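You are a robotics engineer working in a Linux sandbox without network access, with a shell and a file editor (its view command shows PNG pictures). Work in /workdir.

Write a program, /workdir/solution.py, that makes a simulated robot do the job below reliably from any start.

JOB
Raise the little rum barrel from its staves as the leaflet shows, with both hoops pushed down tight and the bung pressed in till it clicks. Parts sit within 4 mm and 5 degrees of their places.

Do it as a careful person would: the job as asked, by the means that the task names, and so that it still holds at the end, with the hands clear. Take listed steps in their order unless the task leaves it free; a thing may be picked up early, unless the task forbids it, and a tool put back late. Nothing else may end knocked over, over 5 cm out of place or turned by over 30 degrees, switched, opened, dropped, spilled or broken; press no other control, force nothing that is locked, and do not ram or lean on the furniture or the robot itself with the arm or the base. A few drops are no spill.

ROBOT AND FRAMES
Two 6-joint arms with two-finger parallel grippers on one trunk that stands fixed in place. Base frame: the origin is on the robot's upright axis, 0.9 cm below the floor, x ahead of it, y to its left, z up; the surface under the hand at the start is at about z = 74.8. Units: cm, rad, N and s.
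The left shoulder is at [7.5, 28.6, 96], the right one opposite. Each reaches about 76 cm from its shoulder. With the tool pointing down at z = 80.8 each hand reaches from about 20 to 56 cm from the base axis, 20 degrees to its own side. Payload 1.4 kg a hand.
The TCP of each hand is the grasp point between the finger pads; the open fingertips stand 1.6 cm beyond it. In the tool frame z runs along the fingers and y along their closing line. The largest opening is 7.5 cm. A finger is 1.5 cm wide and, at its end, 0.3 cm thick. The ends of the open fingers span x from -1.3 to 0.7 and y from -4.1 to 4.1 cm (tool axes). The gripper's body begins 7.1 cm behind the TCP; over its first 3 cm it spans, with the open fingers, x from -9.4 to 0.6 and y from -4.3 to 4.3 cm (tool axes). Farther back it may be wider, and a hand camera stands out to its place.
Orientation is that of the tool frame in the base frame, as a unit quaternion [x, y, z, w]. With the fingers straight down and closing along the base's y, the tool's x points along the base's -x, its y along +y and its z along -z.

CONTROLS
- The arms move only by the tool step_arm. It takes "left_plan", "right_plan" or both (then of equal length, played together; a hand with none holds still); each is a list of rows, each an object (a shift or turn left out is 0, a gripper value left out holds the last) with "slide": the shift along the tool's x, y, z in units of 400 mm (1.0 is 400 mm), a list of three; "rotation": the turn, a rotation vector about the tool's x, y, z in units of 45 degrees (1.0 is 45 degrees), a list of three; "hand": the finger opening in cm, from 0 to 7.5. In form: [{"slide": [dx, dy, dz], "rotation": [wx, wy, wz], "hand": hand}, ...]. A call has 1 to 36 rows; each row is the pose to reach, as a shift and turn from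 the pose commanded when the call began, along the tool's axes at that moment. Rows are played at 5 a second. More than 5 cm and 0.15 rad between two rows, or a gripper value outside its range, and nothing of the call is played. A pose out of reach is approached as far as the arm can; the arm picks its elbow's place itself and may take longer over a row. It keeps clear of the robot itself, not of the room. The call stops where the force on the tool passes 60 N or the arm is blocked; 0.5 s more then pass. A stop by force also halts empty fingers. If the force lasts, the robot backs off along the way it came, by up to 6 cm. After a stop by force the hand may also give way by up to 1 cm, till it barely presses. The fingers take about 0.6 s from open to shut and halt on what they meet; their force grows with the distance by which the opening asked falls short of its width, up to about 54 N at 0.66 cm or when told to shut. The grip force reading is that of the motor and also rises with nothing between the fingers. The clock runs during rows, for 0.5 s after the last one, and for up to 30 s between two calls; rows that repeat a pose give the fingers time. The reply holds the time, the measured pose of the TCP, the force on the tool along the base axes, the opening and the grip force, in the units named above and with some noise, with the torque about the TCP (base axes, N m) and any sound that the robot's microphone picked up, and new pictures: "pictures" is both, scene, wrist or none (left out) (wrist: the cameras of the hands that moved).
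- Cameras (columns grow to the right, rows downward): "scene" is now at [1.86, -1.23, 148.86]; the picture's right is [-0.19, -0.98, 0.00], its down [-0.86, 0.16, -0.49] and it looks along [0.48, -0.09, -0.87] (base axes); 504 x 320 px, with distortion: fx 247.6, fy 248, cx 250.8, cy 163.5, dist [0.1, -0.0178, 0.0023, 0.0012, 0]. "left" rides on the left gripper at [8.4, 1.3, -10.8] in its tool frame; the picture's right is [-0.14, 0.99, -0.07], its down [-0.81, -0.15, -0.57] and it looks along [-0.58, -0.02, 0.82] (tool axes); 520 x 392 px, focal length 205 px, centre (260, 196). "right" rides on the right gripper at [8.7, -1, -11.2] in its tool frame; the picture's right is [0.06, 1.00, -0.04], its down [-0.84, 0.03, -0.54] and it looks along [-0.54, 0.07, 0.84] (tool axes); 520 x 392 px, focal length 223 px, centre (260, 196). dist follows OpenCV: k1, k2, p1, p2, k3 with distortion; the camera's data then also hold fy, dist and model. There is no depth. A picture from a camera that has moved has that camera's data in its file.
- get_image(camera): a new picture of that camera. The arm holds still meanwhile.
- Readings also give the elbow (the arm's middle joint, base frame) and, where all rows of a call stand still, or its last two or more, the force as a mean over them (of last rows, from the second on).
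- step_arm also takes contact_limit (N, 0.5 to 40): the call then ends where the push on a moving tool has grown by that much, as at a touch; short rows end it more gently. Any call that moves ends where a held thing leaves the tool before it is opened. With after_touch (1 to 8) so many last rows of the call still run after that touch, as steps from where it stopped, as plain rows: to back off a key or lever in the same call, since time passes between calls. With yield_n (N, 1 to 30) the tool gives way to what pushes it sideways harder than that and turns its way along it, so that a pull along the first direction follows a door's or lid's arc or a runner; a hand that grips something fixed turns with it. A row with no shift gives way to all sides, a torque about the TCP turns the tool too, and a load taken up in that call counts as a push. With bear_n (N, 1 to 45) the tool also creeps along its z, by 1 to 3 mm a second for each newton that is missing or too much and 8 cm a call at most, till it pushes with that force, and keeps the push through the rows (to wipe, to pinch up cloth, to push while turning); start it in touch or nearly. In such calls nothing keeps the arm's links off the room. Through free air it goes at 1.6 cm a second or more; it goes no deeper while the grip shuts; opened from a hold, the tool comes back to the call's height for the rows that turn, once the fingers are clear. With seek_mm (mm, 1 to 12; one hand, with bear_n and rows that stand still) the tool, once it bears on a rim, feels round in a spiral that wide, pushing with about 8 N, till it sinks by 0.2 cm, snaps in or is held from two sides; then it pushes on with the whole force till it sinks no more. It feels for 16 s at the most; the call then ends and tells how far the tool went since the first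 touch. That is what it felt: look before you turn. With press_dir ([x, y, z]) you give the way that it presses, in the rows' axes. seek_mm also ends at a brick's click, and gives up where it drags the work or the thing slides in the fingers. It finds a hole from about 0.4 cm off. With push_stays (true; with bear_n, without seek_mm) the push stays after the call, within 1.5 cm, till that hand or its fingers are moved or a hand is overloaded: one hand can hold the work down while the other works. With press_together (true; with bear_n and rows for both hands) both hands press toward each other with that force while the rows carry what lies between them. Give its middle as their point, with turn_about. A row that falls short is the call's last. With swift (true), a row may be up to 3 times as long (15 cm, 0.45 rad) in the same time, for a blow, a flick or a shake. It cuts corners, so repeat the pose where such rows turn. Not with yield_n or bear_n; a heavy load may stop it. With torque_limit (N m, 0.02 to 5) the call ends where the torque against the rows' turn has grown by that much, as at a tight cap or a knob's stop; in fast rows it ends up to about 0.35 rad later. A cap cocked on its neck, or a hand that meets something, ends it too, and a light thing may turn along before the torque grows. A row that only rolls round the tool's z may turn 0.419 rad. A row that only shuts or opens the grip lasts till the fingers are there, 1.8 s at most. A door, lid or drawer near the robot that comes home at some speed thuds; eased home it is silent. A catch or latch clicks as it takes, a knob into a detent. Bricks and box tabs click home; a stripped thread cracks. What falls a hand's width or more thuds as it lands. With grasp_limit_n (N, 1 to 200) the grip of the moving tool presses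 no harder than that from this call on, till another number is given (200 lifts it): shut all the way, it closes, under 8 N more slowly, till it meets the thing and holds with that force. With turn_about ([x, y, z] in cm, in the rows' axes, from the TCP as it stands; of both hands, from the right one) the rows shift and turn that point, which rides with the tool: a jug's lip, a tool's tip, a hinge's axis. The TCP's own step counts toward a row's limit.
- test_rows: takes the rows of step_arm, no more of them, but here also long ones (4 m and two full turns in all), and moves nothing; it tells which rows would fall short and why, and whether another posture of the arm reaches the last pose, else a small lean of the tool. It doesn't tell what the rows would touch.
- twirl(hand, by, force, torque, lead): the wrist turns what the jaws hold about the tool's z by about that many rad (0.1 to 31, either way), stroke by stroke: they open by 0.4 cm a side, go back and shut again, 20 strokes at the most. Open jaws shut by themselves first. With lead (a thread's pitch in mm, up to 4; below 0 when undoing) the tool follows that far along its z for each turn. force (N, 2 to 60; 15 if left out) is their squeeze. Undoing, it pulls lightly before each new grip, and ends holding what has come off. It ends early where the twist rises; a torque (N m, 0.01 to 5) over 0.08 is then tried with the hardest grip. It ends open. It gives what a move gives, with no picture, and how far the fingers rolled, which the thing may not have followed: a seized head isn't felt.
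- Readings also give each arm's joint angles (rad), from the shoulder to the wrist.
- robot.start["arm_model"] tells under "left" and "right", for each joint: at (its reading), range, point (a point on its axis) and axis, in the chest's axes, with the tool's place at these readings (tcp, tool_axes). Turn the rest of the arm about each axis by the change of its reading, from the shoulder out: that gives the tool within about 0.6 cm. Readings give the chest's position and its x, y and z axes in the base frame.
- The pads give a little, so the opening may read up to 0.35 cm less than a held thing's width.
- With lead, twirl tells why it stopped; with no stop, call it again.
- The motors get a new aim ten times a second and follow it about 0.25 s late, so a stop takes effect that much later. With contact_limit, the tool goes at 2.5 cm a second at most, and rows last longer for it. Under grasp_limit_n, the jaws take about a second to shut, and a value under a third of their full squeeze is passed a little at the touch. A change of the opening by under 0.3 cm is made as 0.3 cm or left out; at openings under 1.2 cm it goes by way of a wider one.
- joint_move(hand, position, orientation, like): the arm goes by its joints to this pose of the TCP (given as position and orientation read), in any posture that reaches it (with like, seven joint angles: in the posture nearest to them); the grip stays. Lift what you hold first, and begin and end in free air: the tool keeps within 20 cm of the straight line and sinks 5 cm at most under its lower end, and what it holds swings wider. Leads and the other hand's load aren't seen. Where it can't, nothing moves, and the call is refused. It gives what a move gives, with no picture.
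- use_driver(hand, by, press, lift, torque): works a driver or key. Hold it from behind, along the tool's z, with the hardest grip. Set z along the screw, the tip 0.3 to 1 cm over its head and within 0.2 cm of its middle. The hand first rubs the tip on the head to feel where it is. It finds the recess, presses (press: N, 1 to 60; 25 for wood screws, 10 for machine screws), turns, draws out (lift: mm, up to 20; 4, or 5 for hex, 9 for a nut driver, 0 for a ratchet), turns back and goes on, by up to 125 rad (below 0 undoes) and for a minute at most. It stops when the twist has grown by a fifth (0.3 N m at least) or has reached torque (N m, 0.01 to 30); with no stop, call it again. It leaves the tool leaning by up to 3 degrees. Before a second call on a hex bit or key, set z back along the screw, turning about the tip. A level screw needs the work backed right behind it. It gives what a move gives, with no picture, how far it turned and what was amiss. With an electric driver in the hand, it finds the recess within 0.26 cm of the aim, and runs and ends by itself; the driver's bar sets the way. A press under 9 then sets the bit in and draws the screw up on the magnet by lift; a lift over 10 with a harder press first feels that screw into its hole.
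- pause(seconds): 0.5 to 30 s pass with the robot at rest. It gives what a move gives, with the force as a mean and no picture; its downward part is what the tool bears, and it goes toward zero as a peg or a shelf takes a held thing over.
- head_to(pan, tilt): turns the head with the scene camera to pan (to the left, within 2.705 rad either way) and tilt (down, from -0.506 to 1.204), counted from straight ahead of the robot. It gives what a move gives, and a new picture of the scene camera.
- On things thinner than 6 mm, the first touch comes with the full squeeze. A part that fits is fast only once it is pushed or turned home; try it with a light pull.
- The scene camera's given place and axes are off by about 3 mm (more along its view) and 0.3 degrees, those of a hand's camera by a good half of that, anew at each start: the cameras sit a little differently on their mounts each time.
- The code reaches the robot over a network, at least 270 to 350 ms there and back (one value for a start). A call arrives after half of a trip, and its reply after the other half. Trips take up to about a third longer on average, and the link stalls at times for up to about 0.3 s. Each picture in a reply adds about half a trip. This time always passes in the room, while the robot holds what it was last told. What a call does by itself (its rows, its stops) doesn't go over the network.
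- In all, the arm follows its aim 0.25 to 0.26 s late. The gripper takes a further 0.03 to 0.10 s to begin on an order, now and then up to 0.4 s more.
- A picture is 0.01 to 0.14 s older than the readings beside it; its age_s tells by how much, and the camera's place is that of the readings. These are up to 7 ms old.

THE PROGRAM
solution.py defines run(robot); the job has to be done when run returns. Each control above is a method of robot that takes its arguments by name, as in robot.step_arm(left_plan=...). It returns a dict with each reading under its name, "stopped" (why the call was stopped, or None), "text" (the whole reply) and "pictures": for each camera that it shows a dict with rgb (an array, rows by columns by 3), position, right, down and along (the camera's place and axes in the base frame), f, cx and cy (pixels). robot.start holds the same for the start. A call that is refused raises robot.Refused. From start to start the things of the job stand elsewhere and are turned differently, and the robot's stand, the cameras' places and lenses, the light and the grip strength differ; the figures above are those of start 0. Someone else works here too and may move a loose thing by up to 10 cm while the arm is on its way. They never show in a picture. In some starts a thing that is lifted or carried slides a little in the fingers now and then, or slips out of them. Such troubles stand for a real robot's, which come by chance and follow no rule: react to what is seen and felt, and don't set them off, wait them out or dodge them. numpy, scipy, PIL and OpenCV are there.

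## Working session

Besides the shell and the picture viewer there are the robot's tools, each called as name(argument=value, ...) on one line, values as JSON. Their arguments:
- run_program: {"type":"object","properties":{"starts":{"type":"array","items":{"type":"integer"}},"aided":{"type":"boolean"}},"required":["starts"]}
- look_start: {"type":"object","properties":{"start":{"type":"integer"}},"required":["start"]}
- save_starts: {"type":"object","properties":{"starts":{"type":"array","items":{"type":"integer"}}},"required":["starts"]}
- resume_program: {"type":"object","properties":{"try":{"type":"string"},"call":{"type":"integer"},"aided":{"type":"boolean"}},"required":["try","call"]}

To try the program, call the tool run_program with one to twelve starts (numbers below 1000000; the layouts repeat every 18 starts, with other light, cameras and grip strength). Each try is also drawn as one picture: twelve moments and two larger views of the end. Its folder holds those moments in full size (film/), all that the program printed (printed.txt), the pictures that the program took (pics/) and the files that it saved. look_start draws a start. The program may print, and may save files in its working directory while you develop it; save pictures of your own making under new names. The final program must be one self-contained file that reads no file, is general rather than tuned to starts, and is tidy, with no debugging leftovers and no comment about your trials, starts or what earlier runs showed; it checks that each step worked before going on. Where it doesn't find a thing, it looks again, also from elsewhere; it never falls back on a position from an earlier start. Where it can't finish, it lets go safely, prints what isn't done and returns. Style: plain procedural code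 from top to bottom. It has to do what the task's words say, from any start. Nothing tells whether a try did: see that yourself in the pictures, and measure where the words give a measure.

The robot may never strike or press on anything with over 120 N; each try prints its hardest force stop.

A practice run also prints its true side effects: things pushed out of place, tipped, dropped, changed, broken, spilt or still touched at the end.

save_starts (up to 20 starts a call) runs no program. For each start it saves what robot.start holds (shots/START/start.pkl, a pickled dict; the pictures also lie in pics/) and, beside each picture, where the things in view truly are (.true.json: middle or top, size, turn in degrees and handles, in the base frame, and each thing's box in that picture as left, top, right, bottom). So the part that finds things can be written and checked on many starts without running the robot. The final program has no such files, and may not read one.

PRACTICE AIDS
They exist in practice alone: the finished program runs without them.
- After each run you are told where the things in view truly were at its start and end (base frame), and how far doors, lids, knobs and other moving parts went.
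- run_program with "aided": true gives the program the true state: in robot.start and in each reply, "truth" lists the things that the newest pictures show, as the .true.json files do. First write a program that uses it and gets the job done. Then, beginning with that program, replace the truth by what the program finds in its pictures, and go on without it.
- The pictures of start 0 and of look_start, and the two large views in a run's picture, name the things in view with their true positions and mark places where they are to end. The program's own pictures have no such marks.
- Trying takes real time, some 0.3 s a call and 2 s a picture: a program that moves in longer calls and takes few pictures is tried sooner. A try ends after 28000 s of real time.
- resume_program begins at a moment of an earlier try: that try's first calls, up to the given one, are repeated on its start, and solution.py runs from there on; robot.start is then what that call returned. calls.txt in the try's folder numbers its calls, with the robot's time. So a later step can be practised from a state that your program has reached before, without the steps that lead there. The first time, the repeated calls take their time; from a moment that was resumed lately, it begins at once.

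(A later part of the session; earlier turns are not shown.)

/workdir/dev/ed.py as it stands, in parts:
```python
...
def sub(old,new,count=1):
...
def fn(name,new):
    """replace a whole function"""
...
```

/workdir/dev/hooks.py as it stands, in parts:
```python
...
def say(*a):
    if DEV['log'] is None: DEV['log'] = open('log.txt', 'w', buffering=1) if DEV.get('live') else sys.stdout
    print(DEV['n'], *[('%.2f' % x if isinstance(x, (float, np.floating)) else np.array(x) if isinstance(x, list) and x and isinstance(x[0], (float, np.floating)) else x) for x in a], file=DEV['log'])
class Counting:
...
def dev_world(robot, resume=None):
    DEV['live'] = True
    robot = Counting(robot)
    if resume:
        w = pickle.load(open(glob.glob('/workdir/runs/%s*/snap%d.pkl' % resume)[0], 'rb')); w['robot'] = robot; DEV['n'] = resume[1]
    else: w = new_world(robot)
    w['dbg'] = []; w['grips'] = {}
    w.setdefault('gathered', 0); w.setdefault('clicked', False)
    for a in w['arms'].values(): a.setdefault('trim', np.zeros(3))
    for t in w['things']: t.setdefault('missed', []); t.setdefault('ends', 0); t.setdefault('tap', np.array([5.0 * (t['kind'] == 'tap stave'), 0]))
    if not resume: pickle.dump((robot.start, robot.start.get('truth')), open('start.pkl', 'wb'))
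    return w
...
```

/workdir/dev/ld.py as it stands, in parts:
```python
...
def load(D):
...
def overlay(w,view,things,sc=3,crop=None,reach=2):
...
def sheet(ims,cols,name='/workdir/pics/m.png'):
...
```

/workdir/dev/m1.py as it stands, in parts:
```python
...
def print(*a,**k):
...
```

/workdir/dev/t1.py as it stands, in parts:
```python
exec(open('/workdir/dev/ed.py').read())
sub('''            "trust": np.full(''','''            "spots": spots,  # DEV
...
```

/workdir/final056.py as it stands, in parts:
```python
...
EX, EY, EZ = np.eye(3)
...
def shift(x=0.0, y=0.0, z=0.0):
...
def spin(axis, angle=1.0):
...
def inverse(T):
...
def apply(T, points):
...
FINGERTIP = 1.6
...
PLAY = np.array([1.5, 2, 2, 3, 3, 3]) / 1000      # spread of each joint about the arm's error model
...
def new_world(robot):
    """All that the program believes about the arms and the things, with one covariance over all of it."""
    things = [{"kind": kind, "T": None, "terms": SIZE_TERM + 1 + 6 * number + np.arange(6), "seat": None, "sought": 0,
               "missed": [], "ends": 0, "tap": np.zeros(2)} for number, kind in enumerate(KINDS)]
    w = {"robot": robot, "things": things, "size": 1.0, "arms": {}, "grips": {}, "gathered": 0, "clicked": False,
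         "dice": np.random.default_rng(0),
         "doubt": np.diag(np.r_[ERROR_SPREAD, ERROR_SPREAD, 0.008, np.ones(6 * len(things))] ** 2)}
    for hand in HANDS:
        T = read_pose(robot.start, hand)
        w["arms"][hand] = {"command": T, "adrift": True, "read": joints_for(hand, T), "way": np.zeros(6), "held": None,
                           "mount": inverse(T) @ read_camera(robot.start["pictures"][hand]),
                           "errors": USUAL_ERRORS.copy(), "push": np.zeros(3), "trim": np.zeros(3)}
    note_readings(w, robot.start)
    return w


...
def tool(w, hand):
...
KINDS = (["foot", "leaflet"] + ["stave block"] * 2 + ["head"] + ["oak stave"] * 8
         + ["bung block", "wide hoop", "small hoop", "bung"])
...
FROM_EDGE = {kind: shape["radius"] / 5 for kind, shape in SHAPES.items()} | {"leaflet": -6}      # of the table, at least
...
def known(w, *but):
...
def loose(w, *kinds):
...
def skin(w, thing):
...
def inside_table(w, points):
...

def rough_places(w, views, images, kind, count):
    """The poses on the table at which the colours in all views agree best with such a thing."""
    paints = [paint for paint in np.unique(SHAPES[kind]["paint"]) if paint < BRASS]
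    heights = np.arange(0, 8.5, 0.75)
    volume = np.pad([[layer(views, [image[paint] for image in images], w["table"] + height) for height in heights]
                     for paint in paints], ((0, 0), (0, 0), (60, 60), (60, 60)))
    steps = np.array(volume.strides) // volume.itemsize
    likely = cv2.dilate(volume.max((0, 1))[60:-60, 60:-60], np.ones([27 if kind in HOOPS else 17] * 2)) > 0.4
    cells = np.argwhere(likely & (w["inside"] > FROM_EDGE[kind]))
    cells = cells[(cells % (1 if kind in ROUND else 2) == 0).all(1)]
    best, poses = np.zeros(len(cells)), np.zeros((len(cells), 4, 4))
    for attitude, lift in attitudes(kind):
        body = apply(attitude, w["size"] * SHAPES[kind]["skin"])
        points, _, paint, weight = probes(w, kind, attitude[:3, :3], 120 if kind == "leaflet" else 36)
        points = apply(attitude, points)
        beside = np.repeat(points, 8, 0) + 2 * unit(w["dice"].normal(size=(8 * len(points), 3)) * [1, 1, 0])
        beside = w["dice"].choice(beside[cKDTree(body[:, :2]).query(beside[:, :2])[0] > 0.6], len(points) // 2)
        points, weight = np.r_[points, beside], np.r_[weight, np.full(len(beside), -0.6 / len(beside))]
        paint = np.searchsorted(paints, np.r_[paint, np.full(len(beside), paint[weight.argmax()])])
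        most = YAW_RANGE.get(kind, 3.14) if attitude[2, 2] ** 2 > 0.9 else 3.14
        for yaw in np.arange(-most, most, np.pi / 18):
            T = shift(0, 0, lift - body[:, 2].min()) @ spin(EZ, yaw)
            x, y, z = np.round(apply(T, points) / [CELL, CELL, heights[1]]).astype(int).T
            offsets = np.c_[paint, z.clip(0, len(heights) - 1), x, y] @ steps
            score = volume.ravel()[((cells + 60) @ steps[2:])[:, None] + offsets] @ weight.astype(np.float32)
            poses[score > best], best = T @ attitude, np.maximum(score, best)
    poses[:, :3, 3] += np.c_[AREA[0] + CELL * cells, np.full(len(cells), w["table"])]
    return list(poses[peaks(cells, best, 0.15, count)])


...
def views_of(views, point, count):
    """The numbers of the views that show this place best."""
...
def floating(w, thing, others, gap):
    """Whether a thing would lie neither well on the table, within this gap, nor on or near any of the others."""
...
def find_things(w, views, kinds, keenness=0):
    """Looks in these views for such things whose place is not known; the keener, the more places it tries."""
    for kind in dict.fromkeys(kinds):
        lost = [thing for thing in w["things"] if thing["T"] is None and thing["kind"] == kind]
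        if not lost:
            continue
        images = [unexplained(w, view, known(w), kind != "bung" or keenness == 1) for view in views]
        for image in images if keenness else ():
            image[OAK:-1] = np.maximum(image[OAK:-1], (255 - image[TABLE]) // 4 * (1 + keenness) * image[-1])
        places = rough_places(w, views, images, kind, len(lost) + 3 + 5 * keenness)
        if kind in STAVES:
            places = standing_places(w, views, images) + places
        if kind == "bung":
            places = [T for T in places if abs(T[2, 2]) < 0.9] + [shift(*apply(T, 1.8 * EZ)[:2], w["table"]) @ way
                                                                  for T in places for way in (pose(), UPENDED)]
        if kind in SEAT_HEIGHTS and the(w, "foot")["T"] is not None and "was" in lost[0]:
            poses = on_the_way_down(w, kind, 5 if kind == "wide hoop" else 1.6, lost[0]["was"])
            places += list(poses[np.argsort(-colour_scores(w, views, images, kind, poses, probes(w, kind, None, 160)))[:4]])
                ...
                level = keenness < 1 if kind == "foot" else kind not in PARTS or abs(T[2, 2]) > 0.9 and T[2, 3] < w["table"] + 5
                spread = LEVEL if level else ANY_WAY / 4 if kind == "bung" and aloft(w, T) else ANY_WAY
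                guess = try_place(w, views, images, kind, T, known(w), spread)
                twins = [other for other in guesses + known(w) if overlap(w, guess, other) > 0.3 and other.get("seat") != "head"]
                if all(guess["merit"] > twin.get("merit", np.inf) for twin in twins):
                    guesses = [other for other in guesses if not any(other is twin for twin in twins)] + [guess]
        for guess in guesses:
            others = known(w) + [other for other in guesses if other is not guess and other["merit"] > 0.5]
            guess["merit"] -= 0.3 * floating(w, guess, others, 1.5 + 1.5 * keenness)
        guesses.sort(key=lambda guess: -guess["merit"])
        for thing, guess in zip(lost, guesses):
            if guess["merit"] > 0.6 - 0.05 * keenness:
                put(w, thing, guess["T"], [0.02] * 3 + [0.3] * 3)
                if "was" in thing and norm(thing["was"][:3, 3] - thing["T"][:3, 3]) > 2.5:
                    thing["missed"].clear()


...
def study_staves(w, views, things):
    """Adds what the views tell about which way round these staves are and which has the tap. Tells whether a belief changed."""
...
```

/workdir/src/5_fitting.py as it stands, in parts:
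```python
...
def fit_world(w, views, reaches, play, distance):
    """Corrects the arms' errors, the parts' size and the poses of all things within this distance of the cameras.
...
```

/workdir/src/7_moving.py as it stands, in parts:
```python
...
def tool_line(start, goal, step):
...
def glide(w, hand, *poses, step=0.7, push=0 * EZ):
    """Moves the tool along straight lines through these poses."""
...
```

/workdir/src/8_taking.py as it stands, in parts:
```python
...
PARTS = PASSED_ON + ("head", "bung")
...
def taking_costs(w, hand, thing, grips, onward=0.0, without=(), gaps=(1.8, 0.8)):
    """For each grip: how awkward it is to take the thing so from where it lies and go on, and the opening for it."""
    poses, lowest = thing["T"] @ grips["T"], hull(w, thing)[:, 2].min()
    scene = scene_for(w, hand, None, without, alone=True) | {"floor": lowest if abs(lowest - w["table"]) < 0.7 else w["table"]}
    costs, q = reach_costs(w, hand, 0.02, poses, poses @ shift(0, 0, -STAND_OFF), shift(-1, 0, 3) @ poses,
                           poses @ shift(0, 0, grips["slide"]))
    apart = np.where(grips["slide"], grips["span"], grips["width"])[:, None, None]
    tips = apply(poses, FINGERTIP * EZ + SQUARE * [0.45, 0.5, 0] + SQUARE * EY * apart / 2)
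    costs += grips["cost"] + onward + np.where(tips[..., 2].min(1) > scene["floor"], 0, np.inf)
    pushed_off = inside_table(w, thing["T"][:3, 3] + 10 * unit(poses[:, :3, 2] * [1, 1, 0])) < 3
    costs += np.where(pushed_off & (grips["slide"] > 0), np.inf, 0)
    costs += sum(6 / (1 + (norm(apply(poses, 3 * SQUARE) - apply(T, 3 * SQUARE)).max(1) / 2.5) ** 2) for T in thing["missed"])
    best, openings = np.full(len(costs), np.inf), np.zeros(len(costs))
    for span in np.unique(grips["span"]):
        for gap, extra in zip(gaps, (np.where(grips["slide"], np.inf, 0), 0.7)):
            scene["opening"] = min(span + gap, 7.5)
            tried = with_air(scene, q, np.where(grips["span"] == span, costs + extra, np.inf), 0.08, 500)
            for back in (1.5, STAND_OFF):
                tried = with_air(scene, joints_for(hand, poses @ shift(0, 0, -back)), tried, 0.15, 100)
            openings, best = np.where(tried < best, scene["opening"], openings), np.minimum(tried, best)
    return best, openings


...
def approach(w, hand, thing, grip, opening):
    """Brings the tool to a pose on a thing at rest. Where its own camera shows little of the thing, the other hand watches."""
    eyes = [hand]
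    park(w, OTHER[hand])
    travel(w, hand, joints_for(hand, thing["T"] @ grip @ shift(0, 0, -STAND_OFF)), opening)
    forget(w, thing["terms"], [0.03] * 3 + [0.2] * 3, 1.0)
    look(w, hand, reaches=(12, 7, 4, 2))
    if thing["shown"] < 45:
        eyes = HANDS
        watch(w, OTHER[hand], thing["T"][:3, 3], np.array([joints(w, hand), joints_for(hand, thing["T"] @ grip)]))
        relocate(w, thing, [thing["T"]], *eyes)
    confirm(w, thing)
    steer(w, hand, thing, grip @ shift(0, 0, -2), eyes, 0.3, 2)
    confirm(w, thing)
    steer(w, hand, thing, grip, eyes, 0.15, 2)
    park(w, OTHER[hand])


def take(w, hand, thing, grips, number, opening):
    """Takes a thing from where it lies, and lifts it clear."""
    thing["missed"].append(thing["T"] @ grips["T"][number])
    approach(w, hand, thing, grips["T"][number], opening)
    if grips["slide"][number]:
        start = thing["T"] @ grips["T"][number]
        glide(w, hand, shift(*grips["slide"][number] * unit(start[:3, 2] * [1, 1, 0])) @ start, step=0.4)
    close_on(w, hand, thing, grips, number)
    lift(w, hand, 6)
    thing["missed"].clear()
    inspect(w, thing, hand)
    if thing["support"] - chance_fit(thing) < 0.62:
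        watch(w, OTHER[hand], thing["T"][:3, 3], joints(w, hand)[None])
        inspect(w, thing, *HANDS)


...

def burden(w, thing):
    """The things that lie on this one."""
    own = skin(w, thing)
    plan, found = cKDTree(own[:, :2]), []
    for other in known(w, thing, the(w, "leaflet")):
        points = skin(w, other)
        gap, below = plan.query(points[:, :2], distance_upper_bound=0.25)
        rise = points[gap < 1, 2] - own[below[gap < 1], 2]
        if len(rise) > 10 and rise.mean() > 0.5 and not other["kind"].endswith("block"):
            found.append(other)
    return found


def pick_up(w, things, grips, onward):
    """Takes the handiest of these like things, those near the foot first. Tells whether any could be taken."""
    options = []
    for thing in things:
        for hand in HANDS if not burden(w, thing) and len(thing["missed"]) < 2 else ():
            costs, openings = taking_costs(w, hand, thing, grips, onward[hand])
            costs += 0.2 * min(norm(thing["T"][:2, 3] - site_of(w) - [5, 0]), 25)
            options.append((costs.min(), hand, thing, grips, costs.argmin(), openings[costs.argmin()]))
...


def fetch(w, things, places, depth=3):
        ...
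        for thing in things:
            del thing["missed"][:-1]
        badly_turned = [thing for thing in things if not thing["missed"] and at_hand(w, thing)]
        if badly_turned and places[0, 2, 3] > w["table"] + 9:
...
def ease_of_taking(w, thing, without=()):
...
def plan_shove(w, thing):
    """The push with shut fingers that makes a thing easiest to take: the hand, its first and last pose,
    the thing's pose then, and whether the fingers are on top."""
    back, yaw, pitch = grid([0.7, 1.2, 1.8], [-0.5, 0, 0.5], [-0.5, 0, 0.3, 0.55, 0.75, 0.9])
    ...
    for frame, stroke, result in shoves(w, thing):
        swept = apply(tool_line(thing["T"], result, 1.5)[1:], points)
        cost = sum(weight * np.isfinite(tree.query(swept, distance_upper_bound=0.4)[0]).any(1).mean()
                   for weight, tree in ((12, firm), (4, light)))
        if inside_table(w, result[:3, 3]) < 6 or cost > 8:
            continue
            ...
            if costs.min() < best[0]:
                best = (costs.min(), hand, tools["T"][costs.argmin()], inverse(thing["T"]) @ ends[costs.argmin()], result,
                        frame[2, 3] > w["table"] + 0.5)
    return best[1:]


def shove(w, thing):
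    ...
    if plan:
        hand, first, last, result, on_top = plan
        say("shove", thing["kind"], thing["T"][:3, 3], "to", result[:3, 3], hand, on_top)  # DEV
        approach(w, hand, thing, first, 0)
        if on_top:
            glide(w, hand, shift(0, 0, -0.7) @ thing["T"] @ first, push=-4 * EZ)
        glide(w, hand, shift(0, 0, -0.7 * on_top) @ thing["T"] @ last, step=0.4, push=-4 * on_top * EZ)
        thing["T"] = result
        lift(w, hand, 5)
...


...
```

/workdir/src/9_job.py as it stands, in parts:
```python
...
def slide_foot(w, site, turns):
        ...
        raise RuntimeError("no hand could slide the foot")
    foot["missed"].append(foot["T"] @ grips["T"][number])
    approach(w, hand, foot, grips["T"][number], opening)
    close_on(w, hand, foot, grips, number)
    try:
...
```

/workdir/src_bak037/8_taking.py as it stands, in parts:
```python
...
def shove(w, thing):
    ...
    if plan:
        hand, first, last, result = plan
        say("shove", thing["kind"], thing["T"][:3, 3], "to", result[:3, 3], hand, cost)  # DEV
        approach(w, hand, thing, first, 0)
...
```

```bash
cd /workdir && grep -n '"missed"' src/*.py | cut -c1-170; cat > /tmp/e4.py <<'EOF'
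exec(open('/workdir/dev/ed.py').read())
sub('''"missed": [], "ends": 0''','''"tries": 0, "ends": 0''')
sub('''         "dice": np.random.default_rng(0),''','''         "missed": [], "dice": np.random.default_rng(0),''')
sub('''                    thing["missed"].clear()
''','''                    thing["tries"] = 0
''')
sub('''for T in thing["missed"])''','''for T in w["missed"])''')
sub('''    thing["missed"].append(thing["T"] @ grips["T"][number])
    approach(w, hand, thing, grips["T"][number], opening)
    if grips''','''    thing["tries"] += 1
    approach(w, hand, thing, grips["T"][number], opening)
    if grips''')
sub('''    thing["missed"].clear()
    inspect''','''    thing["tries"] = 0
    w["missed"].pop()
    inspect''')
sub('''    """Brings the tool to a pose on a thing at rest. Where its own camera shows little of the thing, the other hand watches."""
    eyes = [hand]
''','''    """Brings the tool to a pose on a thing at rest. Where its own camera shows little of the thing, the other hand watches.
    The pose counts as missed until it has led to a hold."""
    eyes = [hand]
    w["missed"].append(thing["T"] @ grip)
''')
sub('''    foot["missed"].append(foot["T"] @ grips["T"][number])
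''','')
sub('''len(thing["missed"]) < 2''','''thing["tries"] < 2''')
sub('''            del thing["missed"][:-1]
''','''            thing["tries"] = min(thing["tries"], 1)
''')
sub('''if not thing["missed"] and at_hand''','''if not thing["tries"] and at_hand''')
fn('burden','''def burden(w, thing):
    """The loose parts that lie on this thing."""
    own = skin(w, thing)
    plan, found = cKDTree(own[:, :2]), []
    for other in loose(w, *PARTS):
        points = skin(w, other)
        gap, below = plan.query(points[:, :2], distance_upper_bound=0.25)
        rise = points[gap < 1, 2] - own[below[gap < 1], 2]
        if other is not thing and len(rise) > 10 and rise.mean() > 0.5:
            found.append(other)
    return found
''')
sub('''        swept = apply(tool_line(thing["T"], result, 1.5)[1:], points)
        cost = sum(weight * np.isfinite(tree.query(swept, distance_upper_bound=0.4)[0]).any(1).mean()
                   for weight, tree in ((12, firm), (4, light)))
        if inside_table(w, result[:3, 3]) < 6 or cost > 8:''','''        swept = apply(np.r_[[thing["T"]], tool_line(thing["T"], result, 1.5)[1:]], points)
        touching = np.isfinite([tree.query(swept, distance_upper_bound=0.4)[0] for tree in (firm, light)]).sum(-1)
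        cost = (touching[:, 1:] > touching[:, :1]).mean(1) @ [12, 4]
        if inside_table(w, result[:3, 3]) < min(6, inside_table(w, thing["T"][:3, 3]) + 2) or cost > 8:''')
sub('''        hand, first, last, result, on_top = plan
''','''        hand, first, last, result = plan
''')
sub('''result[:3, 3], hand, on_top)''','''result[:3, 3], hand, apply(thing["T"] @ first, FINGERTIP * EZ))''')
sub('''        if on_top:
            glide(w, hand, shift(0, 0, -0.7) @ thing["T"] @ first, push=-4 * EZ)
        glide(w, hand, shift(0, 0, -0.7 * on_top) @ thing["T"] @ last, step=0.4, push=-4 * on_top * EZ)
''','''        on_top = apply(tool(w, hand), FINGERTIP * EZ)[2] > w["table"] + 1.0
        for T in (first, last):
            glide(w, hand, shift(0, 0, -0.7 * on_top) @ thing["T"] @ T, step=0.4, push=-(4 if on_top else 1.5) * EZ)
''')
sub('''inverse(thing["T"]) @ ends[costs.argmin()], result,
                        frame[2, 3] > w["table"] + 0.5)''','''inverse(thing["T"]) @ ends[costs.argmin()], result)''')
sub('''the hand, its first and last pose,
    the thing's pose then, and whether the fingers are on top."""''','''the hand, its first and last pose,
    and the thing's pose then."""''')
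sub('''def rough_places(w, views, images, kind, count):''','''def rough_places(w, views, images, kind, count, keenness):''')
sub('''(w["inside"] > FROM_EDGE[kind]))''','''(w["inside"] > FROM_EDGE[kind] - 2 * keenness))''')
sub('''len(lost) + 3 + 5 * keenness)''','''len(lost) + 3 + 5 * keenness, keenness)''')
fn('floating','''def floating(w, thing, others, keenness):
    """Whether a thing would lie neither well on the table nor on or near any of the others; the keener, the more may pass."""
    own = skin(w, thing)[::5]
    return (inside_table(w, thing["T"][:3, 3]) < FROM_EDGE[thing["kind"]] - 2 * keenness and thing["kind"] != "leaflet"
            or own[:, 2].min() > w["table"] + 1.5 * (1 + keenness)
            and all(cdist(own, skin(w, other)[::3]).min() > 1 for other in others))
''')
sub('''floating(w, guess, others, 1.5 + 1.5 * keenness)''','''floating(w, guess, others, keenness)''')
EOF
python /tmp/e4.py; sed -i "s/t.setdefault('missed', \[\])/t.setdefault('tries', 0)/; s/w.setdefault('gathered', 0);/w.setdefault('gathered', 0); w.setdefault('missed', []);/" dev/hooks.py
cat >> dev/pr.py <<'EOF'
def wload(f):
    w,V=pickle.load(open(f,'rb')); w.setdefault('missed',[])
    for t in w['things']: t.setdefault('tries',0)
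    return w,V
EOF
cat > /tmp/s6.py <<'EOF'
exec(open('/workdir/dev/pr.py').read())
w,V=wload('/tmp/a57_165.pkl'); t=[t for t in w['things'] if t['T'] is None][0]
print('edge',[ (x,float(inside_table(w,np.array([x,18.6,0.])))) for x in (16,18,20)])
if len(sys.argv)>1: t['was']=shift(18.6,18.6,w['table']+1.2)@spin(EZ,0.2)@spin(EY,-np.pi/2)@spin(EX,np.pi)
for k in range(3):
    if t['T'] is None:
        t0=time.time(); find_things(w,V,KINDS,k); print(k,np.array(w['dbg'][-1][1])[:3,:2].tolist(),time.time()-t0)
if t['T'] is not None:
    print(t['T']); fit_world(w,V,(4,2),PLAY,60); print(t['support'],t['shown']); study_staves(w,V,[t]); print(ease_of_taking(w,t)); pickle.dump((w,V),open('/tmp/b57_165.pkl','wb'))
    sheet([overlay(w,V[k],known(w),3,(t['T'][:3,3],(300,300))) for k in views_of(V,t['T'][:3,3],7)],4)
EOF
export OMP_NUM_THREADS=1; python /tmp/s6.py > /tmp/o1 & python /tmp/s6.py was > /tmp/o2; wait; cat /tmp/o1 /tmp/o2
```

```text
src/3_calibration.py:36:               "missed": [], "ends": 0, "tap": np.zeros(2)} for number, kind in enumerate(KINDS)]
src/6_finding.py:283:                    thing["missed"].clear()
src/8_taking.py:132:    costs += sum(6 / (1 + (norm(apply(poses, 3 * SQUARE) - apply(T, 3 * SQUARE)).max(1) / 2.5) ** 2) for T in thing["missed"])
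src/8_taking.py:248:    thing["missed"].append(thing["T"] @ grips["T"][number])
src/8_taking.py:255:    thing["missed"].clear()
src/8_taking.py:423:        for hand in HANDS if not burden(w, thing) and len(thing["missed"]) < 2 else ():
src/8_taking.py:443:            del thing["missed"][:-1]
src/8_taking.py:444:        badly_turned = [thing for thing in things if not thing["missed"] and at_hand(w, thing)]
src/9_job.py:90:    foot["missed"].append(foot["T"] @ grips["T"][number])
edge [(16, -2.5), (18, -0.5), (20, 2.0)]
0 [[0.6897120509730575, 0.7885807925574673], [0.4899682176431455, 0.40699546238855633], [0.6761146097805151, 0.18983197961781453]] 2.2930426597595215
1 [[0.5520085414607372, 0.7899322115155805], [0.44898453132998517, 0.32688073384852334], [0.5266830615532588, 0.2756730514361886]] 2.2244820594787598
[[-0.24  0.22  0.94 18.24]
 [-0.   -0.97  0.23 18.43]
 [ 0.97  0.05  0.23 75.27]
 [ 0.    0.    0.    1.  ]]
0.7875006129234147 952
2.15477441243646
edge [(16, -2.5), (18, -0.5), (20, 2.0)]
0 [[0.6897120509730575, 0.7885807925574673], [0.4899682176431455, 0.40699546238855633], [0.6761146097805151, 0.18983197961781453]] 2.281430244445801
1 [[0.5520085414607372, 0.7899322115155805], [0.44898453132998517, 0.32688073384852334], [0.5266830615532588, 0.2756730514361886]] 2.598402261734009
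[[-0.24  0.22  0.94 18.24]
 [-0.   -0.97  0.23 18.43]
 [ 0.97  0.05  0.23 75.27]
 [ 0.    0.    0.    1.  ]]
0.7875006129234147 952
2.15477441243646
```

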